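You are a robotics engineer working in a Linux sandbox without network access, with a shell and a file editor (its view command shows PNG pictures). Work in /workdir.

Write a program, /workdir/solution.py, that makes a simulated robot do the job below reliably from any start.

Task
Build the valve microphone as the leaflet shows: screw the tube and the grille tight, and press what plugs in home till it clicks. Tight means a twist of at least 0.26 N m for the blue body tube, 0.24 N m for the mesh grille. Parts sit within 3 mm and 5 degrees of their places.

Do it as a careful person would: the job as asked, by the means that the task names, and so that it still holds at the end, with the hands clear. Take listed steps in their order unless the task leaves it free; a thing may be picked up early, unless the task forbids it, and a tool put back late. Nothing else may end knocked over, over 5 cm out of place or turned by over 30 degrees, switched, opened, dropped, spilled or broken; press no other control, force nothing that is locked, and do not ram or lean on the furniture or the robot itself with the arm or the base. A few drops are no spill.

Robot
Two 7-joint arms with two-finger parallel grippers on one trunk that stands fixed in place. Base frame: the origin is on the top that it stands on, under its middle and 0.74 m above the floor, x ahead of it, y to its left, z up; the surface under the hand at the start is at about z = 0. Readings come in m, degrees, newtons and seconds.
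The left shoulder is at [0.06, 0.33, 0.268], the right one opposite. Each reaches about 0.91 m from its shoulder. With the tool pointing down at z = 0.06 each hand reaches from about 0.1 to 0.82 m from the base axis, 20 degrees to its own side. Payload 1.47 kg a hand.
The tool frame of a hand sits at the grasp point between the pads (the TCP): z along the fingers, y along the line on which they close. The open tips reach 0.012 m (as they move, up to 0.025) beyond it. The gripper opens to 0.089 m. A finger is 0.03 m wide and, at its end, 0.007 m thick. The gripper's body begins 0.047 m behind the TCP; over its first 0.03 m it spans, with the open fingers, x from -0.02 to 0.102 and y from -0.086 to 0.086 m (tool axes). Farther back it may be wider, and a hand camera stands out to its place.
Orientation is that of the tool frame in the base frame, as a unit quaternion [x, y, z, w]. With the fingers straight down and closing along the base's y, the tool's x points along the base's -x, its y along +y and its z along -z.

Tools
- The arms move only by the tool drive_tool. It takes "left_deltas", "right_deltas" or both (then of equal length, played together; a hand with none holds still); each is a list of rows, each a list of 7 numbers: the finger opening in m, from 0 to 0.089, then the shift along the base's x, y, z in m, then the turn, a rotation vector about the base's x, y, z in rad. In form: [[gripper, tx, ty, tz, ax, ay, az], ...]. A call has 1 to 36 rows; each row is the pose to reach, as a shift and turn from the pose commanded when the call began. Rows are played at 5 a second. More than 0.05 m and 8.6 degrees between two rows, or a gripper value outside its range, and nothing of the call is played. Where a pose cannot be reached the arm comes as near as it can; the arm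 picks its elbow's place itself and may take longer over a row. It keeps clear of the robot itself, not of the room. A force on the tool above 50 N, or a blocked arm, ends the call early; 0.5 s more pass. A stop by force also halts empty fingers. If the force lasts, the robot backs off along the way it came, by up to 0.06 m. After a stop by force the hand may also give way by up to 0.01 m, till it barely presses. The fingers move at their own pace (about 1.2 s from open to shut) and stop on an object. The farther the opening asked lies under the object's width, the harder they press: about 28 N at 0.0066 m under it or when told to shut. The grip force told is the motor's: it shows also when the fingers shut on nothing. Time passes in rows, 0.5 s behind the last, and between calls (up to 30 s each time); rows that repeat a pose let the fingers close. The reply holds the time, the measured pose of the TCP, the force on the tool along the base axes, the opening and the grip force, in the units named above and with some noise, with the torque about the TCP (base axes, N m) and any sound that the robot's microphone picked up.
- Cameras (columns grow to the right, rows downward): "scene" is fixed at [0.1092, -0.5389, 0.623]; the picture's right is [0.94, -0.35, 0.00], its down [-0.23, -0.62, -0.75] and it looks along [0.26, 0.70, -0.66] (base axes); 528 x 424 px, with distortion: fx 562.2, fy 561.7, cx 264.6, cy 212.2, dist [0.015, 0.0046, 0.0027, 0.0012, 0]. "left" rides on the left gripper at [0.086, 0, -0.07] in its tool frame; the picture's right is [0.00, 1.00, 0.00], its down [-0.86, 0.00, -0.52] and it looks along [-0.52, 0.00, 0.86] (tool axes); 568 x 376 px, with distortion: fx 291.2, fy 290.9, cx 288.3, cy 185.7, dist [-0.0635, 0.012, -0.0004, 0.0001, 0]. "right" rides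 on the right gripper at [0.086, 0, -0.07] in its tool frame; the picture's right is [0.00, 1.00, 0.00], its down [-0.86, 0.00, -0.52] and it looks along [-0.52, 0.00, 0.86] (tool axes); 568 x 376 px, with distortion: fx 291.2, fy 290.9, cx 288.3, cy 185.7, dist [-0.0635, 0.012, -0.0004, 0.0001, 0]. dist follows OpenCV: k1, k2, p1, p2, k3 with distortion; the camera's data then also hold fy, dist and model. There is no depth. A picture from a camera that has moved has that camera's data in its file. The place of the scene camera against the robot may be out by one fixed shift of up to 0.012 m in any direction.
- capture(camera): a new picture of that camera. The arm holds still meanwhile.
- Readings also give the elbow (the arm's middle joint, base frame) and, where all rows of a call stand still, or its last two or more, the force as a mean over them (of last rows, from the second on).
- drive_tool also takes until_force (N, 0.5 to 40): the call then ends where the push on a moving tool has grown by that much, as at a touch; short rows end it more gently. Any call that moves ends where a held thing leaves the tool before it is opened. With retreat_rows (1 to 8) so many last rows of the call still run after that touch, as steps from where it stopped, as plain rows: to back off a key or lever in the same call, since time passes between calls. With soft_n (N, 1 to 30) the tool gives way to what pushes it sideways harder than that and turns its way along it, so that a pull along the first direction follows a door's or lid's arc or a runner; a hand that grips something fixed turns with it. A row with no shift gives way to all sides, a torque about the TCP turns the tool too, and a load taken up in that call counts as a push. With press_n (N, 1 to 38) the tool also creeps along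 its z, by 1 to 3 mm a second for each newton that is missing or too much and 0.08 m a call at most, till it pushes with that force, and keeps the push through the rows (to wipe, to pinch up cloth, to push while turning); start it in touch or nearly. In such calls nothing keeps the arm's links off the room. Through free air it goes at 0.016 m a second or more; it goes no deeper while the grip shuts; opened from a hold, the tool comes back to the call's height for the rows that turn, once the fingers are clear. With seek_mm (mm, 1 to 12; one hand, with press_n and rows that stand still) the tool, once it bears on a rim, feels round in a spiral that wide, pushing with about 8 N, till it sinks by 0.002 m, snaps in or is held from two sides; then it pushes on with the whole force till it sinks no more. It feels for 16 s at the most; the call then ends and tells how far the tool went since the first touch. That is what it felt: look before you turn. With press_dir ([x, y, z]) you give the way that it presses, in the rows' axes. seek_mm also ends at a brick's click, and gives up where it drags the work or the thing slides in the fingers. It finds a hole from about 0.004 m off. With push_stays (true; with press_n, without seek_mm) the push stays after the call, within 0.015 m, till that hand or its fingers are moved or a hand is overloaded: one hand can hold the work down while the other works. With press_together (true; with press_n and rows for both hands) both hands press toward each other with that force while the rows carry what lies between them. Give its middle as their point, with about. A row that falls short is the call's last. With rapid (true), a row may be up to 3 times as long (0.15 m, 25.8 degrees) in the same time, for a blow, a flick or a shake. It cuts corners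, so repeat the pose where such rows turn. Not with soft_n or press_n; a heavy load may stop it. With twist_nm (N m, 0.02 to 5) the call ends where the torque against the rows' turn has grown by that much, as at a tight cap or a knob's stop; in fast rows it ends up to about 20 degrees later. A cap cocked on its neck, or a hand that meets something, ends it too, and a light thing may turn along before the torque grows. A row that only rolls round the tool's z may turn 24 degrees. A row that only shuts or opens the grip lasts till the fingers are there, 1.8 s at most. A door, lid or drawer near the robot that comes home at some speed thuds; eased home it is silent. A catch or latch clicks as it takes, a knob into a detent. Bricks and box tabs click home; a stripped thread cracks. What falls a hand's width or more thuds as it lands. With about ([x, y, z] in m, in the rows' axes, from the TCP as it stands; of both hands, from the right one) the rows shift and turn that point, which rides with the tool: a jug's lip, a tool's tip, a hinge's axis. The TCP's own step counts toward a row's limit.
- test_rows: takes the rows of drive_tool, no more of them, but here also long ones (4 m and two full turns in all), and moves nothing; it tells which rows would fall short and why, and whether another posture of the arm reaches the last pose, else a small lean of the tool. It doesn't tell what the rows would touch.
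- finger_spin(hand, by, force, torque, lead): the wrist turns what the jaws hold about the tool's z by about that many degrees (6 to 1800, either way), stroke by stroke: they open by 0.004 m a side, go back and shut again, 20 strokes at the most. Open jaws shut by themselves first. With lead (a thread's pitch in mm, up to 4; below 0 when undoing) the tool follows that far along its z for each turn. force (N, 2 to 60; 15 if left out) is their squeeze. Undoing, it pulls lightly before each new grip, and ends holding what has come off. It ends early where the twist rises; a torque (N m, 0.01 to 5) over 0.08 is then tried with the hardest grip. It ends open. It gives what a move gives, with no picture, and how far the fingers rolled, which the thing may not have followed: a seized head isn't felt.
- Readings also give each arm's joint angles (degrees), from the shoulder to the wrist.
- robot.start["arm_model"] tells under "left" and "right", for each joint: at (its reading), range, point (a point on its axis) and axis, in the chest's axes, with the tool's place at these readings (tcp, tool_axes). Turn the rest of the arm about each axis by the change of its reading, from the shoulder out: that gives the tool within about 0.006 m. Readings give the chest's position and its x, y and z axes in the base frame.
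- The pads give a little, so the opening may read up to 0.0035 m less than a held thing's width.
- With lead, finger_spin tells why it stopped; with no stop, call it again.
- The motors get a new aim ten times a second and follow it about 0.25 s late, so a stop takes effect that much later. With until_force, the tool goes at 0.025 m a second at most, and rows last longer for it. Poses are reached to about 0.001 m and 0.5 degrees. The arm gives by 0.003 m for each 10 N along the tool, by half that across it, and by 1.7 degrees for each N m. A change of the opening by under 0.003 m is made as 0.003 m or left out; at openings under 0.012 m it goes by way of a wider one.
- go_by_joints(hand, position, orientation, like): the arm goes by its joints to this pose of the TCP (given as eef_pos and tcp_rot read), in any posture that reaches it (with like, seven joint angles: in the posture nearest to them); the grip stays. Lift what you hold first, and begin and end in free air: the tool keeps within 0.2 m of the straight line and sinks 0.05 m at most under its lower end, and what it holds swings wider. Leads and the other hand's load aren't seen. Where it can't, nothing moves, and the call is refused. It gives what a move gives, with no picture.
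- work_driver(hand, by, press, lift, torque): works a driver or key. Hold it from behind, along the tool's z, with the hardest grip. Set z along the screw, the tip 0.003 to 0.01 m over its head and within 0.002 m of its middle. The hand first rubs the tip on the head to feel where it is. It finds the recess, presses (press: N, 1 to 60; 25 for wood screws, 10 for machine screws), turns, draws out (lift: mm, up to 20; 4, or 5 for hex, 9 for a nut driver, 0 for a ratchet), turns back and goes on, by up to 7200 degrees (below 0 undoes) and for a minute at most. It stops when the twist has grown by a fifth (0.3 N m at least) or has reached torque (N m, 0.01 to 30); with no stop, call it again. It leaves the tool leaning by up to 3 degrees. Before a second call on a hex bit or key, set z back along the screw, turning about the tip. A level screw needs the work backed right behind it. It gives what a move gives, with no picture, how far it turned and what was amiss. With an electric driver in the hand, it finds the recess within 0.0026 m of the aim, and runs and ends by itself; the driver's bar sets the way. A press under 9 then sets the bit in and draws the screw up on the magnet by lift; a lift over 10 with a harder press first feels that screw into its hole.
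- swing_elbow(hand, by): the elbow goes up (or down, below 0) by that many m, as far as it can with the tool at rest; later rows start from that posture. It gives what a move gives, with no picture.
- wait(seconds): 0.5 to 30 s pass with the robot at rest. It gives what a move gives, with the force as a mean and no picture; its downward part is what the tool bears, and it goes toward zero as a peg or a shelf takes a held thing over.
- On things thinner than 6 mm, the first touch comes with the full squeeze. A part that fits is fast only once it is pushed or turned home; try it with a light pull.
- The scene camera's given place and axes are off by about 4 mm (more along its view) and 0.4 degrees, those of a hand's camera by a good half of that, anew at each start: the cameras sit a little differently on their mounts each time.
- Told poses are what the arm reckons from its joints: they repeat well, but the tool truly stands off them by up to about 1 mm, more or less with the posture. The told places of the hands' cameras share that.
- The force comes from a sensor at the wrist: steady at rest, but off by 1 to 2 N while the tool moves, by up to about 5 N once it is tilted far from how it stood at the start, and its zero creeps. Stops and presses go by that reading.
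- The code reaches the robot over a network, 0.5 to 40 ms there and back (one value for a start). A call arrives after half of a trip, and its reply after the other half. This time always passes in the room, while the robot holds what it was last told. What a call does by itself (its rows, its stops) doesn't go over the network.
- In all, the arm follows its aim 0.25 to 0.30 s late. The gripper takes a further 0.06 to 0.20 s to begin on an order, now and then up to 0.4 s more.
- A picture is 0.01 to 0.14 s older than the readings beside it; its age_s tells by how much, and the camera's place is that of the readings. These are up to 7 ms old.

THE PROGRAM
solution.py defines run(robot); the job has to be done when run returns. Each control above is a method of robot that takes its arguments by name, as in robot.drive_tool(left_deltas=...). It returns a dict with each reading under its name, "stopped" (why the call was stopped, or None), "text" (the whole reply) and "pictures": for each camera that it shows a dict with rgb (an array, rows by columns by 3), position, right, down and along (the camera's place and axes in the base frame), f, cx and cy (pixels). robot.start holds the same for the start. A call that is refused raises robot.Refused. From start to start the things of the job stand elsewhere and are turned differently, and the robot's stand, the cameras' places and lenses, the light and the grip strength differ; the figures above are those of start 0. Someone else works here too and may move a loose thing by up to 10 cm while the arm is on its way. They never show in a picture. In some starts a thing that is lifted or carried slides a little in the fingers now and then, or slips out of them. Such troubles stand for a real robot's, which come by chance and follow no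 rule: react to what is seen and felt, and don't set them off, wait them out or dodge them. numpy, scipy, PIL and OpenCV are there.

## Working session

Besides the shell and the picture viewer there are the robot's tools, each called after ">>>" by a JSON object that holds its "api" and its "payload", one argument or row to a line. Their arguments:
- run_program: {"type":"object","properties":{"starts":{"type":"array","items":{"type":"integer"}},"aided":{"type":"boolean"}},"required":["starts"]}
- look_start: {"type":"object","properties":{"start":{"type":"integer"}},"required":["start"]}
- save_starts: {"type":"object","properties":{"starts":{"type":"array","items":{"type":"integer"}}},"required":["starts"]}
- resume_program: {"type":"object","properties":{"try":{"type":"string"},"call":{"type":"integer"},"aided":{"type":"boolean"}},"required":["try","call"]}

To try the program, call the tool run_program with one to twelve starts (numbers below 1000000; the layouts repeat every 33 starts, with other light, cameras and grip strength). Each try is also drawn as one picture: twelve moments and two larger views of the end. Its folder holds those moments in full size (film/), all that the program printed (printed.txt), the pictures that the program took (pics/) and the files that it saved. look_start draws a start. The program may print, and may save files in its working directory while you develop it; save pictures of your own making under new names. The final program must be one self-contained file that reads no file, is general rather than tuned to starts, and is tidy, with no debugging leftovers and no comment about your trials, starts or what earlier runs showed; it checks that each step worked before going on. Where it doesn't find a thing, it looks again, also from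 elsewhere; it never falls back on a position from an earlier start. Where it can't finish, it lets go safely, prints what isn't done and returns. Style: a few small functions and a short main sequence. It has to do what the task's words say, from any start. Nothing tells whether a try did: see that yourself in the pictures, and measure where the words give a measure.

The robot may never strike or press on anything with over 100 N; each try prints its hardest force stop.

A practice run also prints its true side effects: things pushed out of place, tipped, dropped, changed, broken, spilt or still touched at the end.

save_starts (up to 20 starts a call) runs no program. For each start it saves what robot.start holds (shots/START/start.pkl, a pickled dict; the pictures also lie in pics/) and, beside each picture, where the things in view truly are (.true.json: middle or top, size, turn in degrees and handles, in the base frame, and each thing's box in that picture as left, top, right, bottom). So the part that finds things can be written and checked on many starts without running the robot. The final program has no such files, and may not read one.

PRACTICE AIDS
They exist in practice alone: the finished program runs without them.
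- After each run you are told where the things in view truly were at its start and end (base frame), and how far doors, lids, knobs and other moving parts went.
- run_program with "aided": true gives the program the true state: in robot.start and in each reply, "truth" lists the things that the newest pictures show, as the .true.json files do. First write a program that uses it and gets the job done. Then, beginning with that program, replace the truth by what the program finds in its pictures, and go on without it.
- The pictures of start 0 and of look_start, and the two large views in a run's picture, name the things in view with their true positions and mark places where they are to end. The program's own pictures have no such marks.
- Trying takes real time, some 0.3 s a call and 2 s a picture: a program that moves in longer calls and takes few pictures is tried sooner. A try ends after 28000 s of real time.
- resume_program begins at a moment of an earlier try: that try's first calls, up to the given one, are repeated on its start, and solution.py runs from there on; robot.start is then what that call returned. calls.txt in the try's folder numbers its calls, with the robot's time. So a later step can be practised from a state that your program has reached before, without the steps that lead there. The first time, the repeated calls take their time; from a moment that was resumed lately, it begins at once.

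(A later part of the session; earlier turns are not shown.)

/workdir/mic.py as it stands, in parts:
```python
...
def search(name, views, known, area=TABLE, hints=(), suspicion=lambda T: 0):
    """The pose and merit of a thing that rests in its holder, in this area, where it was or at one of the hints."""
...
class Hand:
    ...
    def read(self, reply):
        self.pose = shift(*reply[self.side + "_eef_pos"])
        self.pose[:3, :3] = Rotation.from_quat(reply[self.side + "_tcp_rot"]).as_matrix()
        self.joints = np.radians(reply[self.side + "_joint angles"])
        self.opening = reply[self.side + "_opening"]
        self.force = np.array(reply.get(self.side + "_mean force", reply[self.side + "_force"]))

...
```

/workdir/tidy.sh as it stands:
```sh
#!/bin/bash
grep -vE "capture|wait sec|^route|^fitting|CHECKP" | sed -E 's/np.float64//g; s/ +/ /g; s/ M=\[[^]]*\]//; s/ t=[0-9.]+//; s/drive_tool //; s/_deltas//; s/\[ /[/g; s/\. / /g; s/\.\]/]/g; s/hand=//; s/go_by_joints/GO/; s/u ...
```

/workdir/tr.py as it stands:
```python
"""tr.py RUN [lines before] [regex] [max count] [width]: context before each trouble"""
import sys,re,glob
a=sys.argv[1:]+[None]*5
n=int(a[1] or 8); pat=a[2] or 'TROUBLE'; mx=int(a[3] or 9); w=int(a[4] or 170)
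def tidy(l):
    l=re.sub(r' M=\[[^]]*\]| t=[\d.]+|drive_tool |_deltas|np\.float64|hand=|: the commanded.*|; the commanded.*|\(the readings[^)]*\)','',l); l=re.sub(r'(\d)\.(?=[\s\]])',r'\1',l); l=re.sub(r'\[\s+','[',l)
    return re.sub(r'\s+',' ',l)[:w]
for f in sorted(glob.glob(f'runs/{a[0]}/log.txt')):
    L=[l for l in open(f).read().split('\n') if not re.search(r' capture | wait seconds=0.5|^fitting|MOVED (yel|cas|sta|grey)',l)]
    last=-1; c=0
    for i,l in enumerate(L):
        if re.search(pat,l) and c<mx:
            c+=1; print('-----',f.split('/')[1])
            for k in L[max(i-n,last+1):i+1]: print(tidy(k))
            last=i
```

```bash
cd /workdir && awk '/^seat circuit/{f=1} f' runs/038_start29/log.txt | head -22 | ./tidy.sh 170; sed -n 1,125p src/50_robot.py
```

```text
seat circuit board [2.21 100 ]
 #523 GO left -> p=[371.7 308.6 182.2] F=[-0.5 -0.4 0.1] w=22.0 g=27.7 q=[6 -11 6 136 -11 76 150] dq=0 
 #524 GO left -> p=[332.3 308.7 317.1] F=[-0.5 0.3 0.3] w=22.0 g=27.8 q=[6 -20 6 122 -8 102 144] dq=0 
 #525 GO left -> p=[221.9 181.7 234 ] F=[2.1 1.3 1.3] w=22.0 g=27.9 q=[-2 -4 21 130 20 110 143] dq=3 
 #526 GO left -> p=[143.9 81.5 284.5] F=[4 1.6 2 ] w=22.0 g=27.8 q=[-14 13 40 137 48 120 140] dq=2 
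 #527 GO left -> p=[167 45 403.2] F=[3.8 1.8 3 ] w=22.0 g=28.5 q=[41 16 -9 143 85 153 134] dq=69 
 #528 GO left -> p=[245.2 -37.3 427.6] F=[4.6 1.3 1.9] w=22.0 g=28.0 q=[-15 16 56 152 124 130 148] dq=32 
 #529 GO left -> p=[309.8 -56.1 443.6] F=[4.2 0.5 0.7] w=22.0 g=27.9 q=[-59 32 107 158 148 96 156] dq=33 
 #530 GO left -> p=[299.3 -24.8 470.2] F=[4.4 0 0.3] w=22.0 g=28.0 q=[-88 50 140 162 164 61 172] dq=39 
 #530 REFUSED GO left [-61 99 79 162 130 17 124]: it found no way there; nothing moved
 #531 GO left -> p=[238.8 -38.4 432.9] F=[4.7 0.3 0 ] w=22.0 g=28.0 q=[-80 62 137 162 162 37 163] dq=0 
 #532 GO left -> p=[308.3 -21.4 358.5] F=[4.1 -0.2 -0.4] w=22.0 g=27.7 q=[-67 84 101 161 148 34 136] dq=2 
 #533 GO left -> p=[387.6 -7.8 290.5] F=[2.8 -1.3 0 ] w=22.0 g=28.5 q=[-60 88 82 162 151 64 127] dq=10 
 #533 REFUSED GO left [-61 98 79 161 140 38 121]: it found no way there; nothing moved
 #534 GO left -> p=[387.3 -7.6 320.3] F=[3.1 -0.9 -0.5] w=22.0 g=28.1 q=[-60 91 87 162 157 62 122] dq=1 
 #535 GO left -> p=[277.7 -49.6 306.5] F=[4.6 -0.4 -0.2] w=22.0 g=28.1 q=[-62 73 102 165 167 44 94] dq=25 
 #536 GO left -> p=[241.1 -49.3 322.5] F=[4.9 0.1 0 ] w=22.0 g=28.2 q=[-65 72 108 162 147 27 160] dq=40 
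 #536 REFUSED GO left [-61 99 79 162 130 17 124]: it found no way there; nothing moved


# ---------------------------------------------------------------- the robot

OPEN, SHUT = 0.089, 0.0
NEVER, RISKY = 100, 14  # costs of a pose: out of reach, and likely to touch something
STIFFNESS = np.array([1500, 1500, 1000, 1000, 1000, 800, 800])  # of the joints, in N m for each radian
FLANKS = np.array([[0, -0.09, -0.08], [0, 0.09, -0.08], [0.1, 0, -0.08]])  # what the robot keeps away from its shoulder
PAD_GIVE = 0.00008  # m for each newton


class Trouble(Exception):
    """A step did not work."""


class Arm:
    """The kinematics of one arm, for many postures at once. Angles are in radians."""

    def __init__(self, model, chest):
        self.at, self.limits = np.radians(model["at"]), np.radians(model["range"]).T
        self.limits[0, 1] = np.radians(-55)  # the upper arm isn't to lean far back into unseen room
        self.limits[1, 3], self.limits[:, 5] = np.radians(174), np.radians([-62, 159])  # nor the hand to fold close to the arm
        self.refused = np.zeros((0, 7))
        self.axes, self.points = unit(np.array(model["axis"])), np.array(model["point"]) + chest
        self.sense = np.sign(self.axes[0, 2])  # the left arm counts its rolling joints the other way
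        self.tool = frame(np.array(model["tcp"]) + chest, model["tool_axes"][2], model["tool_axes"][0])

    def chain(self, joints):
        """The tool's pose, and a point on each joint's axis with that axis."""
        steps = np.tile(EYE, (len(joints), 7, 1, 1))
        turns = Rotation.from_rotvec(((joints - self.at)[..., None] * self.axes).reshape(-1, 3))
        steps[..., :3, :3] = turns.as_matrix().reshape(-1, 7, 3, 3)
        steps[..., :3, 3] = self.points - (steps[..., :3, :3] @ self.points[..., None])[..., 0]
        for k in range(1, 7):
            steps[:, k] = steps[:, k - 1] @ steps[:, k]
        axes = (steps[..., :3, :3] @ self.axes[..., None])[..., 0]
        return steps[:, 6] @ self.tool, apply(steps, self.points[:, None])[:, :, 0], axes

    def balls(self, joints):
        """The middles of balls of 48 mm radius that make up the arm from the elbow to the gripper."""
        tool, points, axes = self.chain(joints)
        offsets = np.array([(0, -0.01), (0, 0.05), (0.06, 0.055), (0.12, 0.035), (0.18, 0), (0.25, 0), (0.32, 0)])
        forearm = points[:, 5, None] - offsets * [self.sense, 1] @ axes[:, 4:6]
        wrist = tool[:, None, :3, 3] - np.c_[[0.17, 0.215, 0.26]] * tool[:, None, :3, 2]
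        return np.concatenate([points[:, 2:4], forearm, wrist], axis=1)

    def give(self, joints, force):
        """The shift and turn by which the tool gives way to this force on it."""
        tool, points, axes = (x[0] for x in self.chain(joints[None]))
        J = np.c_[np.cross(axes, tool[:3, 3] - points), axes].T
        return J @ (force @ J[:3] / STIFFNESS) + np.r_[force, 0, 0, 0] * PAD_GIVE

    def limbs(self, joints):
        points = self.chain(joints[None])[1][0]
        return [rod("black", width, -60, norm(b - a) / MM + more, axes=frame(a, b - a, [0.5, 0.6, 0.7]))
                for a, b, width, more in zip(points[[1, 3, 4]], points[[3, 4, 6]], (190, 150, 130), (60, 60, 0))]

    def solve(self, targets, like=None):
        """Joint angles for each target, near `like` or else in the easiest posture, and a cost for the strain."""
        if like is not None:
            return self._descend(targets, np.broadcast_to(like, (len(targets), 7)), False)
        wrist = targets[:, :3, 3] - 0.15 * targets[:, :3, 2] - self.points[0]
        seeds = np.radians([[0, 10, 0, 120, 0, 50, 0], [-22, 5, 26, 150, 158, -25, 0], [22, 5, -26, 150, -158, -25, 0]])
        joints, targets = np.repeat(seeds, len(targets), axis=0), np.tile(targets, (len(seeds), 1, 1))
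        joints[:, 0] += np.tile(np.arctan2(wrist[:, 1], wrist[:, 0]) * self.sense, len(seeds))
        tool, _, axes = self.chain(joints)
        joints[:, 6] = (steps_to(tool, targets)[:, 3:] * axes[:, 6]).sum(1)
        joints, strain = self._descend(targets, joints, True)
        best = strain.reshape(len(seeds), -1).argmin(0) * len(wrist) + np.arange(len(wrist))
        return joints[best], strain[best]

    def shunned(self, joints):
        """From 0 to 1: how near each posture is to one that the robot refused."""
        return np.exp(-np.square((joints[..., None, :6] - self.refused[:, :6]) / 0.25).sum(-1)).max(-1, initial=0)

    def _descend(self, targets, joints, afresh):
        low, high = self.limits + np.radians([[3], [-3]])
        for k in range(40):
            tool, points, axes = self.chain(joints)
            miss = steps_to(tool, targets) * [1, 1, 1, 0.3, 0.3, 0.3]
            J = np.concatenate([np.cross(axes, tool[:, None, :3, 3] - points), 0.3 * axes], axis=2).transpose(0, 2, 1)
            bound = np.arange(7) < (6 if afresh and k < 12 else 7)
            crowding = (np.maximum(joints - high + 0.2, 0) - np.maximum(low + 0.2 - joints, 0)) * bound
            wish = -(crowding + joints * [0, 0, 0.2, 0, 0.03, 0, 0] * afresh) * (k < 32)
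            lack = miss[..., None] - J @ wish[..., None]
            shares = J.transpose(0, 2, 1) * np.exp(-100 * crowding ** 2)[..., None]
            step = wish + (shares @ np.linalg.solve(J @ shares + 2e-4 * np.eye(6), lack))[..., 0]
            joints = joints + step / np.maximum(1, np.abs(step).max(1, keepdims=True) / 0.4)
            joints = np.where(bound, np.clip(joints, low, high), (joints + np.pi) % (2 * np.pi) - np.pi)
        upper = np.stack([points[:, 1] - 0.1 * UP] + [points[:, 1] + share * (points[:, 2] - points[:, 1]) for share in (0, 0.3, 0.6)], 1)
        gap = norm(apply(tool, FLANKS)[:, :, None] - upper[:, None], axis=3).min((1, 2))
        strain = 40 * (crowding ** 2).sum(1) + joints ** 2 @ [0, 0, 0.3, 0, 0.25, 0, 0] + np.square((0.13 - gap).clip(0) / 0.012)
        strain += np.interp(joints[:, 5], (0.1, 0.4), (3.5, 0)) + 15 * self.shunned(joints)
        return joints, np.where(norm(miss, axis=1) < 0.0007, strain, NEVER)


def steps_to(poses, targets):
    turns = Rotation.from_matrix(targets[:, :3, :3] @ poses[:, :3, :3].transpose(0, 2, 1))
    return np.c_[targets[:, :3, 3] - poses[:, :3, 3], turns.as_rotvec()]


class Hand:
    """One arm with its gripper and camera: what it last read, what it holds, and its plain moves."""

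    def __init__(self, robot, side):
        self.robot, self.side, self.sign = robot, side, 1 if side == "left" else -1
        self.arm = Arm(robot.start["arm_model"][side], np.array(robot.start["chest position"]))
        self.cast, self.mount = colour_cast(robot.start["pictures"][side]), EYE
        self.grip, self.load, self.held, self.width, self.loose, self.other = OPEN, None, EYE, 0.0, False, None
        self.rest, self.clicked, self.aim, self.mishaps = np.zeros(3), False, EYE, []
        self.read(robot.start)
        self.route = np.tile(self.joints, (5, 1))

    def read(self, reply):
        self.pose = shift(*reply[self.side + "_eef_pos"])
        self.pose[:3, :3] = Rotation.from_quat(reply[self.side + "_tcp_rot"]).as_matrix()
        self.joints = np.radians(reply[self.side + "_joint angles"])
        self.opening = reply[self.side + "_opening"]
        self.force = np.array(reply.get(self.side + "_mean force", reply[self.side + "_force"]))

    def is_at(self, pose, within):
        return norm(step_between(self.pose, pose) * [1, 1, 1, 0.1, 0.1, 0.1]) < within

    def call(self, control, **arguments):
        reply = getattr(self.robot, control)(**arguments)
```

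```bash
cd /workdir && sed -n 125,259p src/50_robot.py; grep -c REFUSED runs/03[78]*/log.txt | tr '\n' ' '
```

```text
        reply = getattr(self.robot, control)(**arguments)
        self.read(reply)
        self.other.read(reply)
        self.clicked |= "snap" in reply["text"]
        for hand in (self, self.other):
            if hand.load and (hand.opening < max(hand.width - 0.005, 0.001) or hand is self and "left the tool" in reply["text"]):
                name, hand.load = hand.load, None
                raise Trouble(f"the {name} slipped from the fingers")
        return reply

    def play(self, steps, **options):
        rows = [[float(self.grip)] + [float(x) for x in step] for step in steps]
        return self.call("drive_tool", **{self.side + "_deltas": rows}, **options)

    def move(self, target, pace=0.025, rest=1, **options):
        """Goes straight to the target with so many metres a row. Tells whether nothing stopped it."""
        while True:
            step = step_between(self.pose, target)
            count = int(max(norm(step[:3]) / pace, norm(step[3:]) / 0.12)) + 1
            shares = np.minimum(np.arange(1, count + rest + 1) / count, 1)[:36]
            reply = self.play(shares[:, None] * step, **options)
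            if reply["stopped"] or shares[-1] == 1 or norm(step_between(self.pose, target)) > norm(step) - 0.005:
                return not reply["stopped"]

    def glide(self, target, force=8):
        """Goes straight to the target, but no farther than a touch."""
        if not self.move(target, 0.01, until_force=force):
            raise Trouble(f"the {self.side} hand met something on its way")

    def move_exactly(self, target, pace=0.025):
        self.move(target, pace, rest=2)
        for _ in range(3):
            miss = step_between(self.pose, target)
            if norm(miss[:3]) > 0.0003 or norm(miss[3:]) > 0.006:
                self.play([0.6 * miss] * 2)

    def tare(self):
        self.call("wait", seconds=1)
        self.rest, self.clicked = self.force, False

    def push(self):
        """How hard the tool bears down."""
        return (self.force - self.rest)[2]

    def bear(self, push):
        """Moves the arm's aim so that the tool, staying where it is, comes nearer to pushing straight down that hard."""
        step = self.arm.give(self.joints, self.force - self.rest - push * UP)
        self.play([step / 2, step, step, step])

    def slide(self, push, x, y):
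        """Shifts the tool sideways while it bears down that hard."""
        step = self.arm.give(self.joints, (self.push() - push) * UP) + [x, y, 0, 0, 0, 0]
        self.play([step / 2, step, step, step])

    def ease(self, push=0.0):
        for _ in range(5):
            if norm(self.force - self.rest - push * UP) > 1.2:
                self.bear(push)

        if abs(opening - self.grip) > 0.0005:
            self.grip = np.clip(opening, SHUT, OPEN)
            self.play(np.zeros((3, 6)))

    def take(self, name, T, grasp):
        """Feels its way to a grasp on the part that lies at T, and closes. After a touch it leaves room for the fingers to close."""
        if not self.move(T @ grasp.pose, 0.002, until_force=3.5):
            growth = finger_tip(grasp.width) - finger_tip(self.opening)
            self.move(self.pose @ shift(z=-0.0005 - max(growth, 0)), 0.002)
        held = inv(self.pose) @ T
        self.set_grip(grasp.width + (0.002 if grasp.opening < grasp.width else -0.011))
        if name == "post" and abs(self.opening - grasp.width) > 0.004:  # its other side may be between the pads
            held, grasp = held @ turn("z", 90), grasp._replace(width=(7.8 + 13.9) * MM - grasp.width)
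        if not -0.004 < self.opening - grasp.width < 0.003:
            raise Trouble(f"the fingers did not close on the {name} as they should")
        self.load, self.held, self.width, self.loose = name, held, self.opening, grasp.kind == "loose"

    def loosened(self, gap):
        """The opening that leaves this gap between each finger and the load."""
        return self.opening + 2 * gap * (-1 if self.load == "rubber ring" and not self.loose else 1)

    def release(self, gap):
        opening, self.load = self.loosened(gap), None
        self.set_grip(opening)

    def swing(self, joints):
        """Goes by the joints to this posture. Tells whether the robot took the order."""
        pose = self.arm.chain(joints[None])[0][0]
        try:
            reply = self.call("go_by_joints", hand=self.side, position=pose[:3, 3].tolist(), like=np.degrees(joints).tolist(),
                              orientation=Rotation.from_matrix(pose[:3, :3]).as_quat().tolist())
        except self.robot.Refused:
            self.arm.refused = np.r_[self.arm.refused, joints[None]]
            return False
        if reply["stopped"]:
            raise Trouble(f"the {self.side} arm was stopped on its way")
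        return True

    def look(self):
        self.call("wait", seconds=0.5)
        picture = self.robot.capture(camera=self.side)["pictures"][self.side]
        return View(picture, self.pose @ CAMERA @ self.mount, placed(fingers(self.opening), self.pose), self.cast)

    def calibrate(self, views):
        """Finds how the camera truly sits on the hand from the finger tips in these views, and corrects the views."""
        tips = [(v, v.fingers[:2], lambda x, v=v: inv(v.pose @ nudge(EYE, x)), v.fingers[2:]) for v in views]
        offset = nudge(EYE, align(tips, spans((2, 2, 4, 0, 0, 0.25)), (14, 6, 3, 2))[0])
        self.mount = self.mount @ offset
        for view in views:
            view.pose = view.pose @ offset
            view.blind = view.covered(view.fingers)

    def slack(self):
        """The pivot between the pads about which the load may shift and turn, and by how many mm and degrees."""
        points = apply(self.held, surface(self.load)[0])
        touch = np.exp(-Solid(fingers(self.opening)[:2]).distance(points).clip(0, 0.02) / MM)
        middle = touch @ points / touch.sum() * [1, 0, 1]
        swing = np.clip(0.14 / norm(points - middle, axis=1).max(), 1.2, 4)
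        if self.load in DISCS and abs(self.held[1, 0]) < 0.5:  # held by its rim, it may also roll
            return frame(middle, np.cross(self.held[:3, 0], [0, 1, 0]), self.held[:3, 0]), (1.5, 0.3, 1.5, 4, swing, 0.5)
        return shift(*middle), (1.5, 0.3, 1.5, 0.5, swing, 0.5)

    def outside(self):
        """Points on the gripper and its load, in the tool's frame."""
        points = cloud(round(self.opening / MM))[0]
        return np.r_[points, apply(self.held, surface(self.load)[0][::3])] if self.load else points

    def carried(self):
        return placed(SHAPES.get(self.load, []), self.pose @ self.held)

    def shapes(self):
        return placed(gripper(self.opening), self.pose) + self.carried()

    def body(self):
        return self.shapes() + self.arm.limbs(self.joints)
runs/037_start15/log.txt:5 runs/037_start16/log.txt:0 runs/037_start17/log.txt:2 runs/037_start19/log.txt:0 runs/037_start20/log.txt:2 runs/037_start22/log.txt:1 runs/037_start23/log.txt:0 runs/037_start24/log.txt:2 runs/037_start25/log.txt:6 runs/037_start30/log.txt:6 runs/037_start32/log.txt:4 runs/037_start9/log.txt:0 runs/038_start15/log.txt:0 runs/038_start19/log.txt:1 runs/038_start25/log.txt:6 runs/038_start26/log.txt:0 runs/038_start27/log.txt:2 runs/038_start28/log.txt:8 runs/038_start29/log.txt:6 runs/038_start31/log.txt:0 runs/038_start33/log.txt:0 runs/038_start34/log.txt:0 runs/038_start36/log.txt:0 runs/038_start38/log.txt:1 
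```

```bash
cd /workdir && grep -h REFUSED runs/03[3-8]*/log.txt | sed 's/ t=[0-9.]*//' | cut -c1-150 | awk '{$1="";print}' | sed 's/go_by_joints//; s/REFUSED//; s/: it found no way there; nothing moved/ NW/' | ./tidy.sh 120 | sort | uniq -c | head -120
```

```text
      1  left [-105 40 102 164 -148 -35 52] NW
      1  left [-105 42 101 161 -163 -13 60] NW
      1  left [-21 -16 -2 158 -114 -14 46] NW
      1  left [-22 -25 6 144 -68 13 -41] NW
      1  left [-24 23 80 92 -13 113 -161] NW
      1  left [-29 5 -7 139 7 66 89] NW
      1  left [-29 7 -4 77 9 111 18] NW
      1  left [-29 8 -7 140 -6 94 82] NW
      1  left [-29 8 -7 140 21 94 82] NW
      1  left [-32 4 -27 120 22 116 59] NW
      1  left [-33 3 0 143 43 73 104] NW
      1  left [-33 9 0 147 43 96 109] NW
      1  left [-36 2 -13 88 27 72 15] NW
      1  left [-36 6 -19 85 37 129 49] NW
      1  left [-38 -4 -15 90 13 91 -2] NW
      1  left [-39 2 -6 112 12 79 15] NW
      1  left [-40 -10 -10 95 9 126 -9] NW
      1  left [-42 -1 -26 102 46 111 -42] NW
      1  left [-43 2 -2 160 68 173 64] NW
      3  left [-43 2 -3 161 48 131 11] NW
      2  left [-44 2 -1 161 42 118 11] NW
      1  left [-45 -4 -1 162 44 122 15] NW
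      5  left [-45 2 -1 161 42 118 11] NW
      1  left [-47 -14 1 130 11 93 -20] NW
      1  left [-48 2 5 159 41 118 7] NW
      1  left [-54 -23 1 113 -14 91 33] NW
      1  left [-55 -1 1 103 -26 105 -1] NW
      3  left [-55 0 0 100 0 80 0] NW
      1  left [-55 0 1 100 11 113 13] NW
      1  left [-55 7 5 100 -45 80 0] NW
      1  left [-56 -15 -8 135 51 173 3] NW
      1  left [-56 -9 -8 81 19 88 10] NW
      2  left [-57 -36 11 158 43 118 41] NW
      1  left [-58 -34 12 163 43 118 27] NW
      1  left [-58 -36 12 158 43 119 40] NW
      1  left [-58 -6 3 116 -5 115 -80] NW
      4  left [-60 -34 14 163 43 119 27] NW
      1  left [-61 98 79 161 140 38 121] NW
      4  left [-61 99 79 162 130 17 124] NW
      1  left [-66 -7 8 97 38 112 -81] NW
      1  left [-67 -4 -5 118 34 104 -84] NW
      1  left [-68 -11 3 118 25 133 5] NW
      4  left [-71 -45 62 168 61 65 -70] NW
      1  left [-87 56 76 162 -155 -19 53] NW
      1  left [-96 50 89 162 -159 1 59] NW
      1  left [0 -22 9 136 -78 7 44] NW
      1  left [102 -53 16 103 32 125 163] NW
      1  left [121 -24 -45 101 -55 33 -126] NW
      1  left [130 -53 7 93 9 154 122] NW
      1  left [14 -26 -14 135 -95 -1 147] NW
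      1  left [26 -27 -21 129 -97 -7 153] NW
      1  left [27 -7 12 110 -95 4 22] NW
      1  left [3 11 0 97 -21 111 15] NW
      1  left [35 -8 6 129 -51 11 -11] NW
      1  left [48 -4 11 103 -94 -18 27] NW
      1  left [48 35 0 58 18 99 93] NW
      3  left [49 33 1 63 11 111 16] NW
      2  left [5 10 0 95 13 120 17] NW
      2  left [50 35 1 62 12 115 22] NW
      1  left [50 35 1 62 12 99 17] NW
      1  left [51 46 2 50 54 118 133] NW
      3  left [52 45 1 68 12 102 127] NW
      1  left [53 44 2 63 12 87 129] NW
      1  left [53 44 2 63 66 87 129] NW
      6  left [54 29 0 59 8 109 26] NW
      3  left [6 11 0 105 12 109 15] NW
      1  left [60 -4 -11 109 -114 9 -72] NW
      1  left [60 26 -4 56 -8 47 -45] NW
      1  left [67 -8 -20 123 -55 16 -134] NW
      1  right [-12 24 78 87 -13 163 -170] NW
      1  right [-15 -22 -32 109 106 5 -100] NW
      1  right [-18 -35 11 156 -75 11 96] NW
      1  right [-18 67 48 128 -76 -48 132] NW
      1  right [-19 -0 -14 87 29 164 -78] NW
      2  right [-23 -45 47 164 -164 -28 106] NW
      3  right [-23 -45 47 166 -164 -26 105] NW
      3  right [-23 -45 48 165 -164 -26 107] NW
      3  right [-23 -46 46 165 -164 -27 105] NW
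      1  right [-23 23 80 92 -13 114 -161] NW
      5  right [-24 -45 40 167 -165 -26 101] NW
      1  right [-24 -45 48 165 -164 -28 107] NW
      1  right [-24 23 80 92 -13 113 -160] NW
      1  right [-24 23 80 92 -13 113 -161] NW
      1  right [-26 45 60 131 -106 -60 103] NW
      1  right [-27 -39 -6 132 -71 -3 15] NW
      1  right [-29 -17 -7 127 -96 12 -0] NW
      1  right [-30 -16 1 130 -59 20 -37] NW
      1  right [-37 -19 -21 140 -83 -4 -27] NW
      1  right [-4 -20 -23 147 -89 -6 -28] NW
      1  right [-4 -21 20 155 -100 -6 41] NW
      1  right [-40 33 74 134 -76 -6 146] NW
      1  right [-44 -21 -4 130 -112 -0 -2] NW
      1  right [-69 -2 -4 118 35 173 -0] NW
      1  right [-85 22 84 169 -36 -60 -94] NW
      1  right [143 -53 11 142 -66 154 -128] NW
      1  right [158 -53 16 134 -52 154 63] NW
      1  right [22 24 21 88 -79 -52 -91] NW
      1  right [23 23 1 85 14 119 17] NW
      3  right [24 24 0 77 14 129 18] NW
      1  right [24 24 0 78 3 124 25] NW
      1  right [25 -4 29 108 -105 17 160] NW
      1  right [25 -6 32 122 -75 14 52] NW
      3  right [25 22 0 90 12 113 16] NW
      1  right [27 -23 6 124 88 -3 -92] NW
      1  right [29 -14 34 148 45 5 142] NW
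      1  right [30 -15 2 135 -22 4 -34] NW
      1  right [31 -12 -1 129 -85 -13 -130] NW
      1  right [31 -2 7 123 -91 6 80] NW
      1  right [32 7 9 156 -29 -26 11] NW
      1  right [34 -4 12 105 -101 5 9] NW
      1  right [39 13 9 126 -67 -7 -25] NW
      1  right [39 28 25 74 -74 23 -35] NW
      1  right [4 -26 -38 138 103 10 -104] NW
      1  right [41 -12 -10 137 89 5 14] NW
      1  right [43 -0 20 98 -35 7 84] NW
      1  right [46 51 36 36 -13 105 -37] NW
      1  right [47 10 14 87 -68 14 -23] NW
      1  right [47 4 -1 113 104 8 -22] NW
      1  right [47 5 4 103 -100 -12 17] NW
      1  right [48 13 1 84 106 7 -23] NW
```

```bash
cd /workdir && cat tail.py
```

```text
# ================================================================ development only
import sys, pickle, time, os, traceback, json
np.set_printoptions(precision=2, suppress=True, linewidth=200)
TN = {'transformer': 'copper transformer', 'capacitor': 'red capacitor', 'valve': 'glass valve', 'circuit board': 'circuit board', 'rubber ring': 'rubber ring', 'tube': 'blue body tube', 'brass ring': 'brass ring', 'capsule': 'gold capsule', 'grille': 'mesh grille', 'post': 'metal post', 'pop screen': 'pop screen', 'base': 'microphone base', 'beige board': 'beige parts board', 'purple board': 'purple parts board'}


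class Spy:
    def __init__(self, robot, count=0):
        self.robot, self.start, self.Refused, self.count, self.truth, self.time, self.pics = robot, robot.start, robot.Refused, count, {}, 0, 0
        self.log = open('log.txt', 'w')

    def say(self, text):
        self.log.write(text + '\n'); self.log.flush()

    def __getattr__(self, control):
        def call(**a):
            brief = {k: (f'{len(v)}x' + str(np.array(v[-1]) * [1e3, 1e3, 1e3, 1e3, 57.3, 57.3, 57.3]) if 'deltas' in k else np.array(v) if isinstance(v, list) else v) for k, v in a.items() if k not in ('orientation', 'like', 'position')}
            try:
                r = getattr(self.robot, control)(**a)
            except self.robot.Refused as e:
                self.say(f'  #{self.count} REFUSED {control} {a.get("hand")} {np.round(a.get("like", 0))}: {e}'); raise
            self.count += 1
            for t in r.get('truth', []):
                old, held = self.truth.get(t['name']), [TN[h.load] for h in BENCH.hands if h.load] + [TN.get(BENCH.next_part())] * any(h.load for h in BENCH.hands)
                if old and 'cassette' not in t['name'] and 'sock' not in t['name'] and t['name'] not in held and norm(np.subtract(old['centre'], t['centre'])) > 0.005:
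                    self.say(f'MOVED {t["name"]} {np.array(old["centre"]) * 1000} -> {np.array(t["centre"]) * 1000} by #{self.count}')
                self.truth[t['name']] = t
            if control == 'capture':
                self.say(f'  #{self.count} capture {a["camera"]}'); return r
            if control == 'test_rows':
                return r
            side = a.get('hand') or ('left' if 'left_deltas' in a else 'right')
            self.time = r['time']
            extra = [l for l in r['text'].split('\n') if not l.startswith(('left_', 'right_', 'chest', 'time', 'stops so far', 'head pan', 'hardest press')) and 'joints allow' not in l]
            self.say(f'  #{self.count} t={r["time"]:.1f} {control} ' + ' '.join(f'{k}={v}' for k, v in brief.items()) + f' -> p={np.array(r[side + "_eef_pos"]) * 1000} F={np.array(r.get(side + "_mean force", r[side + "_force"]))} M={np.array(r[side + "_torque"])} w={r[side + "_opening"] * 1000:.1f} g={r[side + "_finger_force"]} '
                     + (f'q={np.array(r[side + "_joint angles"]).round(0)} dq={np.abs(np.array(r[side + "_joint angles"]) - a["like"]).max():.0f} ' if control == 'go_by_joints' else '') + ' | '.join(extra))
            return r
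        return call


def centre_of(name, T):
    p = surface(name)[0]
    return apply(T, ((p.min(0) + p.max(0)) / 2)[None])[0]


def note(*words):
    out, name = [], next((w for w in words if isinstance(w, str) and w in SHAPES), None)
    for w in words:
        if isinstance(w, np.ndarray) and w.shape == (4, 4) and name:
            out.append(f'c={(centre_of(name, w) * 1000).round(1)} tilt={np.degrees(np.arccos(np.clip(w[2, 2], -1, 1))):.1f}')
        else:
            out.append(f'{w:.2f}' if isinstance(w, (float, np.floating)) else str(w))
    t = SPY.truth.get(TN.get(name))
    if t and any(isinstance(w, np.ndarray) and w.shape == (4, 4) for w in words):
        out.append(f'TRUE {np.array(t["centre"]) * 1000} tilt={t["tilt"]} yaw={t["yaw"]}')
    SPY.say(' '.join(out))


_look = Hand.look


def look(self):
    view = _look(self)
    pickle.dump(dict(rgb=np.uint8(view.rgb.clip(0, 255)), pose=view.pose, side=self.side, tool=self.pose, opening=self.opening, load=self.load, held=self.held, other=[tuple(s) for s in self.other.shapes()],
                     places=BENCH.poses(), truth=dict(SPY.truth), mount=self.mount, cast=self.cast, focal=view.focal, centre=view.centre, dist=view.dist), open(f'view{SPY.count:04d}.pkl', 'wb'))
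    return view


Hand.look = look


def checkpoint(label):
    state = dict(places=BENCH.places, fitted=BENCH.fitted, bare=BENCH.clutter.bare, count=SPY.count, start={k: v for k, v in FIRST.items() if k != 'truth'},
                 hands=[{k: v for k, v in h.__dict__.items() if k not in ('robot', 'other', 'arm')} for h in BENCH.hands])
    pickle.dump(state, open(f'state{SPY.count}.pkl', 'wb'))
    SPY.say(f'== CHECKPOINT {SPY.count} {label} cpu={time.process_time():.0f}')


def begin(robot, resume=None):
    global SPY, BENCH, FIRST
    SPY = Spy(robot)
    if resume:
        state = pickle.load(open(resume, 'rb'))
        SPY.count, now, SPY.start = state['count'], robot.start, state['start']
    FIRST = SPY.start
    BENCH = Bench(SPY)
    if resume:
        BENCH.places, BENCH.fitted, BENCH.clutter.bare, BENCH.surveys = state['places'], state['fitted'], state['bare'], 1
        BENCH.clutter.update([], BENCH.shapes())
        for h, d in zip(BENCH.hands, state['hands']):
            h.__dict__.update(d)
    return BENCH
```

```bash
cd /workdir && cat > t89.py <<'EOF'
import re,glob,numpy as np
np.set_printoptions(suppress=True,linewidth=200)
Q=[];R=[]
for f in sorted(glob.glob('runs/03[3-8]*/log.txt')):
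    for l in open(f):
        m=re.search(r'go_by_joints hand=(\w+).*q=\[([^]]*)\] dq=(\d+)',l)
        if m: Q.append([m[1]=='left']+m[2].split()+[m[3]])
        m=re.search(r'REFUSED go_by_joints (\w+) \[([^]]*)\]',l)
        if m: R.append([m[1]=='left']+m[2].split())
Q=np.array([[float(x) for x in q] for q in Q]);R=np.array([[float(x) for x in q] for q in R])
print(len(Q),len(R))
print('j4 bins: reached ok / dq>12 / refused')
for lo,hi in ((0,130),(130,140),(140,150),(150,155),(155,160),(160,163),(163,166),(166,170),(170,180)):
    k=(Q[:,4]>=lo)&(Q[:,4]<hi); r=(R[:,4]>=lo)&(R[:,4]<hi)
    print(lo,hi,(k&(Q[:,8]<=12)).sum(),(k&(Q[:,8]>12)).sum(),len(np.unique(R[r]//4,axis=0)))
k=(Q[:,4]>=156)
u=np.unique((Q[k]/[1,12,12,12,4,25,25,400,400]).round(),axis=0,return_index=True)[1]
X=Q[k][u]; print(X[np.abs(X[:,3])>40].astype(int))
EOF
python t89.py
```

```text
25236 190
j4 bins: reached ok / dq>12 / refused
0 130 16150 2544 81
130 140 2409 39 15
140 150 2041 12 13
150 155 834 7 1
155 160 669 5 7
160 163 295 2 10
163 166 146 3 4
166 170 78 0 4
170 180 1 0 0
[[   0 -136   29  131  161  -56    7  -52    4]
 [   0 -110   33  109  165  -10  -32 -132    3]
 [   0  -98   31  103  164  -39  -26  -84    1]
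 [   0  -74   44   86  165  -12  -42 -136    5]
 [   0  -55  -43   46  166   38   52  -13    1]
 [   0  -59   36   71  166  -27  -57 -114    4]
 [   0  -48  -46   42  165   23   55  139    1]
 [   0  -50  -42   42  166   35   54  119    1]
 [   0  -37   56   64  164  -13  -52 -141    4]
 [   0  -25  -50   43  163 -160  -33   98    5]
 [   0   -8    8   70  159   18  -24  159    1]
 [   0   -8   10   68  163  -10  -28  155    1]
 [   0   -5  -50  -64  168  159  -12 -145   11]
 [   0   -5   10   65  160   14  -28  161    2]
 [   0   15  -23  -47  162   11   48 -159    1]
 [   0   38  -43  -42  165  -34   55 -146    1]
 [   0   34  -44  -52  167  -42   52 -136    1]
 [   0   34  -41  -45  165  -38   56  -22    2]
 [   0   38  -27  -47  168  -34   37  -78    1]
 [   0   47  -42  -53  166  -43   51 -138    1]
 [   0   74  -36  -44  160  -54   66  148    5]
 [   0   82  -37  -41  167  -63   83  105    1]
 [   0   98  -45  -44  166  -63   75  136    3]
 [   0  118  -15  -51  164   39  -23  141    1]
 [   0  127  -17  -57  165   39  -25  115    1]
 [   0  161   28 -110  162  160  -34  -12    1]
 [   0  155   35 -122  160  153  -37  -41    1]
 [   1 -117   15  104  159   61   74 -168    6]
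 [   1 -123   30  123  159 -157   -7   59   17]
 [   1 -105   42  101  161 -157  -13   58    6]
 [   1  -96   30   89  160   59   65 -164    2]
 [   1  -87  -41   44  164   47   64  129    1]
 [   1  -88   50  140  162  164   61  172   39]
 [   1  -80   62  137  162  162   37  163    0]
 [   1  -73  -46   63  167   52   70  -70    2]
 [   1  -70  -40   56  167   37   69  -65    4]
 [   1  -67   46   66  160   55   55 -160    1]
 [   1  -67   84  101  161  148   34  136    2]
 [   1  -60  -45   61  164   39   42  -69    2]
 [   1  -59  -40   56  164   34   51  -64    2]
 [   1  -62  -15   67  162  -92  -22  -83    4]
 [   1  -59   32  107  158  148   96  156   33]
 [   1  -62   73  102  165  167   44   94   25]
 [   1  -63   76  103  161  122   25  155    1]
 [   1  -65   72  108  162  147   27  160   40]
 [   1  -60   88   82  162  151   64  127   10]
 [   1  -60   86  100  159  145    6  144   37]
 [   1  -61   86  100  161  152   21  134    2]
 [   1  -59   87   99  158  165   24  151    3]
 [   1  -60   86   97  163  155   20  134   17]
 [   1  -60   83  110  158  153    5  146    1]
 [   1  -61   82  104  163  151   22  140   15]
 [   1  -60   91   87  162  157   62  122    1]
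 [   1  -45  -46   49  167  -62  -23  -46    2]
 [   1  -51  -43   57  156   38   84  172    0]
 [   1  -47  -22   51  157  -56    6  -53    2]
 [   1  -53   11   62  162  -75  -33 -103    2]
 [   1  -52    7   65  169  -81  -29 -103    4]
 [   1  -43   41   57  160  -62  -41 -121    1]
 [   1  -42   37   58  164  -65  -40 -119    2]
 [   1  -37  -35   42  160 -137  -40  145    2]
 [   1  -31  -18   44  161  -59  -31  -64    3]
 [   1  -31   69   50  159  -48  -49 -138    3]
 [   1   22  -26  -42  158  154  -44    1    1]
 [   1   66  -34  -68  169 -170   21  -60    2]
 [   1   72  -39  -66  169 -170   38  -56    4]
 [   1   91  -36  -65  167 -168   29   -1    2]
 [   1   94  -39  -65  168 -168   38    0    3]
 [   1  117  -40  -65  166 -166   38   57    1]]
```

```bash
cd /workdir && python tr.py 038_start15 7 TROUBLE 3 200; python tr.py 038_start28 7 TROUBLE 3 170;  python tr.py 038_start36 5 TROUBLE 3 170; python tr.py 038_start38 4 TROUBLE 3 170
```

```text
----- 038_start15
 #671 left=3x[45.4 0 0 0 0 0 0 ] -> p=[256.4 -211 32.1] F=[0.46 -0.91 0.08] w=54.8 g=24.8 
 #672 left=8x[45.4 0 0 30 0 0 0 ] until_force=15 -> p=[256.4 -211.1 62.2] F=[0.4 -0.7 -1 ] w=54.4 g=25.0 
in hand brass ring 0.59 c=[256.2 -210.5 43.2] tilt=0.7 c=[256.3 -210.9 43 ] tilt=0.6 0.53 TRUE [256 -210 42] tilt=0 yaw=-74.0
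seat brass ring [1.75 1.76 1.78]
== CHECKPOINT 674 held cpu=98
route [0.81 0.08 0 ] 56
 #675 go_by_joints left -> p=[337.2 -169.6 230.2] F=[0.4 -0.2 -0.1] w=44.9 g=0.1 q=[56 20 5 90 -1 70 -161] dq=0 heard: thud | stopped (left hand): the held thing left the tool
TROUBLE the brass ring slipped from the fingers
----- 038_start15
route [1.5 0 0 ] 32
MOVED brass ring [325 -152 10] -> [324 -151 4] by #676
 #676 go_by_joints left -> p=[337.1 -169.6 230.1] F=[0.6 -0.3 0 ] w=44.9 g=0.1 q=[56 20 5 90 -1 70 -161] dq=21 stopped (left hand): the held thing left the tool
TROUBLE the left arm was stopped on its way
----- 038_start28
route [0.09 5.41 0 ] 128
 #805 go_by_joints left -> p=[362.4 -149.9 339.5] F=[1.5 -0.7 1.2] w=72.0 g=0.0 q=[52 28 2 60 10 100 23] dq=0 
 #805 REFUSED go_by_joints left [54 29 0 59 8 109 26]: it found no way there; nothing moved
route [0.04 3.87 0 ] 128
 #806 go_by_joints left -> p=[352.2 -133.5 335.5] F=[1.7 0 1.4] w=72.0 g=0.0 q=[53 28 2 60 8 104 24] dq=1 
 #806 REFUSED go_by_joints left [54 29 0 59 8 109 26]: it found no way there; nothing moved
 #807 left=4x[71.6 -11.16 16.29 -3.42 4.76 1.75 0.23] until_force=8 -> p=[349.2 -129.2 334.5] F=[1 -0.6 0.9] w=72.0 g=0.1 left hand out of reach, approached as far as the
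TROUBLE the left arm did not get where it should
----- 038_start36
 #387 go_by_joints right -> p=[273.8 -6.7 206.1] F=[-0.8 -0.2 -0.2] w=22.4 g=0.1 q=[80 -16 -20 136 -13 59 -104] dq=4 
 #388 go_by_joints right -> p=[317.3 52.1 210.2] F=[-0.4 0 -0.2] w=22.4 g=0.0 q=[74 -2 -14 122 -11 58 -45] dq=1 
 #389 go_by_joints right -> p=[353.9 111.2 186 ] F=[-0.9 0 -0.9] w=22.4 g=0.0 q=[65 13 -6 109 -8 57 12] dq=1 
 #390 go_by_joints right -> p=[387.5 163.4 141.3] F=[-0.7 0.1 0 ] w=22.4 g=0.0 q=[57 27 0 95 -4 57 70] dq=1 
looked for circuit board 0.79 c=[422.9 141.1 9.3] tilt=88.1 TRUE [424 140 9] tilt=88 yaw=176.0
TROUBLE no hand reaches the circuit board
----- 038_start38
route [0.62 0 0 ] 8
 #849 go_by_joints right -> p=[356.3 -555.3 241.5] F=[-0.4 0 0.3] w=41.3 g=0.1 q=[-35 -12 -2 127 -0 74 70] dq=1 
 #850 go_by_joints right -> p=[290.4 -414.8 149.1] F=[-0.3 0.6 0.4] w=41.3 g=0.0 q=[-21 -25 1 153 -0 69 139] dq=1 
looked for grille 0.29 c=[333.8 -315.8 36.3] tilt=66.1 TRUE [437 -495 27] tilt=90 yaw=-22.0
TROUBLE the grille is not where it was
```

```bash
cd /workdir && awk '/DONE brass/{f=1} /DONE capsule/{f=0} f' runs/038_start31/log.txt | grep -v "^ *#" | grep -v "^fitting\|^route\|MOVED (yel\|^vantage\|found .*board [01]\|found base\|found pop\|found post\|found gri\|found brass\|found tube\|found rubb" | sed 's/\(relate [a-z]* [^]]*\]\).* c=/\1 c=/' | ./tidy.sh 150 | head -60
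```

```text
DONE brass ring c=[205.3 2.1 152.2] tilt=0.3 TRUE [205 3 152] tilt=0 yaw=64.0
choices capsule ('right', (7.43), 5.75, 'loose', 32)
looked for capsule 0.72 c=[201.7 -390.9 10.8] tilt=105.3 TRUE [201 -391 12] tilt=108 yaw=5.0
choices capsule ('right', (7.71), 6.5, 'loose', 32)
seen capsule 0.42 0.62 2 c=[201.7 -391 11.4] tilt=107.0 c=[201.2 -390.9 11.4] tilt=106.9 TRUE [201 -391 12] tilt=108 yaw=5.0
choices capsule ('right', (7.85), 5.75, 'loose', 32)
seen capsule 0.55 0.60 3 c=[201.9 -391.1 11.9] tilt=107.1 c=[201.3 -389.9 11.6] tilt=107.7 TRUE [201 -391 12] tilt=108 yaw=5.0
in hand capsule 0.54 c=[204.9 -405.5 37.4] tilt=108.0 c=[205.1 -406.8 37.4] tilt=107.1 -0.03 TRUE [205 -406 37] tilt=108 yaw=5.0
put down capsule 0.40 [0.36 0.01 0.04] 0.08
MOVED gold capsule [360 -3 12] -> [359 -4 6] by #897
choices capsule ('left', (4.89), 2.33, (32, -60), 32) ('right', (3.86), 2.33, (32, -60), 32)
looked for capsule 0.63 c=[359.8 -4 6.6] tilt=88.1 TRUE [359 -4 6] tilt=90 yaw=-177.0
choices capsule ('left', (4.52), 2.17, (32, -45), 32) ('right', (3.42), 2.33, (32, 60), 32)
seen capsule 0.56 0.62 2 c=[359.1 -3.7 5.8] tilt=89.2 c=[358.9 -3.1 6.2] tilt=88.8 TRUE [359 -4 6] tilt=90 yaw=-177.0
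choices capsule ('right', (3.46), 2.33, (32, 60), 32)
seen capsule 0.43 0.57 3 c=[359 -3.7 6 ] tilt=89.1 c=[359 -3.9 6.1] tilt=89.1 TRUE [359 -4 6] tilt=90 yaw=-177.0
in hand capsule 0.40 c=[358.3 9.7 32.7] tilt=89.7 c=[358.2 10.7 32.8] tilt=89.1 -0.03 TRUE [358 11 33] tilt=90 yaw=-177.0
seat capsule [0.05 100 ]
no route [2.59 9.12 5.44] [[-31 -0.1 -23.8 100.2 0 79.7 0.1 ]
 [145.05 -31.21 3.06 156.51 -45.97 106.38 -144.05]]
TROUBLE the left arm finds no way
seat capsule [4.25 100 ]
in hand capsule 0.29 c=[202.8 2.7 203.8] tilt=17.0 c=[204.4 3.3 206.6] tilt=0.4 0.27 TRUE [209 4 208] tilt=8 yaw=-69.0
relate capsule [0.4 0.51 0.08 0.57] c=[202.5 2.6 203.9] tilt=17.9 TRUE [209 4 208] tilt=8 yaw=-69.0
in hand capsule 0.31 c=[205.9 2.4 202 ] tilt=1.3 c=[205.8 2.3 200.9] tilt=0.1 0.14 TRUE [211 4 207] tilt=19 yaw=-71.0
relate capsule [0.36 0.62 0.05 0.58] c=[205.9 2.4 202.6] tilt=1.4 TRUE [211 4 207] tilt=19 yaw=-71.0
entered capsule -1.91 c=[205 2.9 185 ] tilt=0.3 TRUE [210 4 190] tilt=20 yaw=-72.0
sought capsule 0 59 -1.91 c=[205 2.9 185 ] tilt=0.3 TRUE [210 4 190] tilt=20 yaw=-72.0
pressed capsule 21.22 -5.19 c=[205 2.2 181.7] tilt=1.5 TRUE [210 3 187] tilt=19 yaw=-71.0
TROUBLE the capsule did not click home
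seat capsule [4.82 100 ]
in hand capsule 0.16 c=[205.2 2.9 208 ] tilt=2.5 c=[203.7 2.8 207 ] tilt=0.3 0.25 TRUE [214 6 213] tilt=19 yaw=-72.0
relate capsule [0.04 0.52 0.23 0.58] c=[203.4 2.5 207.8] tilt=0.4 TRUE [214 6 213] tilt=19 yaw=-72.0
in hand capsule 0.22 c=[204.5 1.9 201.8] tilt=1.8 c=[204.8 2.3 200.8] tilt=0.5 0.21 TRUE [215 6 206] tilt=18 yaw=-71.0
relate capsule [0.04 0.53 0.27 0.57] c=[205.4 2 201.3] tilt=2.8 TRUE [215 6 206] tilt=18 yaw=-71.0
entered capsule -1.69 c=[205.5 2 185.4] tilt=0.6 TRUE [216 6 190] tilt=15 yaw=-72.0
sought capsule 0 59 -1.69 c=[205.5 2 185.4] tilt=0.6 TRUE [216 6 190] tilt=15 yaw=-72.0
pressed capsule -0.04 -5.89 c=[205.3 1.1 181.2] tilt=0.6 TRUE [216 5 186] tilt=15 yaw=-72.0
TROUBLE the capsule did not click home
put down capsule 0.06 [0.35 0.02 0.05] 0.08
MOVED gold capsule [356 11 21] -> [359 -9 6] by #1125
found capsule 0.67 c=[358.2 -8.7 7.1] tilt=86.7 TRUE [359 -9 6] tilt=90 yaw=-3.0
choices capsule ('left', (3.5), 2.33, (32, -60), 32) ('right', (4.29), 2.33, (32, -60), 32)
looked for capsule 0.70 c=[358.5 -8.4 6.2] tilt=88.8 TRUE [359 -9 6] tilt=90 yaw=-3.0
choices capsule ('left', (3.54), 2.33, (32, -60), 32) ('right', (4.41), 2.17, (32, -45), 32)
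seen capsule 0.79 0.73 2 c=[358.8 -8.6 6 ] tilt=88.9 c=[359.2 -8.7 6.3] tilt=88.5 TRUE [359 -9 6] tilt=90 yaw=-3.0
choices capsule ('left', (3.54), 2.33, (32, -60), 32)
seen capsule 0.77 0.75 3 c=[359.2 -8.7 6 ] tilt=88.9 c=[359.3 -8.7 6.2] tilt=88.8 TRUE [359 -9 6] tilt=90 yaw=-3.0
in hand capsule 0.57 c=[358.2 -23 31.7] tilt=89.4 c=[357.7 -23.2 32.6] tilt=88.9 0.15 TRUE [358 -24 32] tilt=90 yaw=-3.0
seat capsule [0.3 100 ]
in hand capsule 0.57 c=[205 4.2 207.6] tilt=1.3 c=[204.2 3.5 207.5] tilt=0.3 0.15 TRUE [205 3 207] tilt=1 yaw=-70.0
relate capsule [0.47 0.51 0.64 0.65] c=[204.3 4 207.9] tilt=0.9 TRUE [205 3 207] tilt=1 yaw=-70.0
in hand capsule 0.57 c=[205 2 201.4] tilt=0.9 c=[204 2 201.9] tilt=0.2 0.17 TRUE [205 1 201] tilt=0 yaw=-71.0
relate capsule [0.49 0.54 0.51 0.64] c=[204.8 1.9 201.5] tilt=1.6 TRUE [205 1 201] tilt=0 yaw=-71.0
entered capsule -0.41 c=[204.8 2.3 188.2] tilt=0.4 TRUE [205 2 188] tilt=1 yaw=-71.0
sought capsule 0 59 -0.41 c=[204.8 2.3 188.2] tilt=0.4 TRUE [205 2 188] tilt=1 yaw=-71.0
pressed capsule 20.30 -2.19 c=[205.2 2.7 186.4] tilt=1.2 TRUE [205 2 186] tilt=0 yaw=-72.0
```

```bash
cd /workdir && cat > t90.py <<'EOF'
import re,glob,numpy as np
for f in sorted(glob.glob('runs/03[0-8]*/log.txt')):
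    L=open(f).read().split('\n')
    fin=open(f.replace('log.txt','printed.txt')).read()
    for i,l in enumerate(L):
        m=re.match(r'TROUBLE the (.*) slipped',l)
        if m:
            c=next(k for k in L[i::-1] if k.startswith('  #'))
            p=re.search(r'p=\[([^]]*)\]',c)[1]; kind=re.search(r't=[\d.]+ (\w+)',c)[1]
            t=float(re.search(r't=([\d.]+)',c)[1])
            j=next((j for j in range(i,0,-1) if 'until_force=15' in L[j]),None)
            t0=float(re.search(r't=([\d.]+)',L[j])[1]) if j else 0
            nx=next((k for k in L[i:] if k.startswith('found '+m[1])),'')
            tr=re.search(r'TRUE (.*) yaw',nx)
            print(f.split('/')[1],m[1],kind,np.array(p.split(),float).round(),'dt',round(t-t0),'->',tr and re.sub(r'\s+',' ',tr[1]),'finished' in fin)
EOF
python t90.py; ls -d runs/03[0-8]* | wc -l
```

```text
033_start21 circuit board drive_tool [437. 170.  57.] dt 0 -> [426. 113. 8.] tilt=91 False
033_start9 brass ring go_by_joints [456.  64. 271.] dt 12 -> [435. 51. 4.] tilt=0 True
034_start1 circuit board drive_tool [337. 164.  71.] dt 4 -> [325. 171. 9.] tilt=93 True
034_start20 capacitor go_by_joints [ 460. -316.  295.] dt 126 -> [ 469. -304. 6.] tilt=90 False
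035_start2 brass ring go_by_joints [272.  27. 220.] dt 3 -> [274. 26. 13.] tilt=0 True
035_start20 circuit board drive_tool [ 428. -130.   54.] dt 0 -> [ 437. -179. 4.] tilt=86 False
037_start17 valve drive_tool [279. 328.  59.] dt 0 -> [289. 346. 8.] tilt=90 True
037_start19 post go_by_joints [361. 369. 276.] dt 292 -> [346. 359. 13.] tilt=90 False
037_start32 circuit board go_by_joints [383. -43. 425.] dt 18 -> [315. -81. 13.] tilt=86 True
038_start15 brass ring go_by_joints [ 337. -170.  230.] dt 3 -> [ 324. -151. 4.] tilt=0 True
038_start19 post drive_tool [330.  47.  59.] dt 0 -> [272. 25. 13.] tilt=90 False
038_start29 circuit board go_by_joints [357. -42. 314.] dt 32 -> [ 472. -131. 11.] tilt=89 False
038_start31 transformer go_by_joints [228. 130. 120.] dt 4 -> [204. 97. 7.] tilt=90 True
038_start34 circuit board drive_tool [209. -27.  37.] dt 15 -> [209. -9. 4.] tilt=86 True
038_start34 brass ring go_by_joints [362.  64. 208.] dt 10 -> [358. 62. 163.] tilt=25 True
70
```

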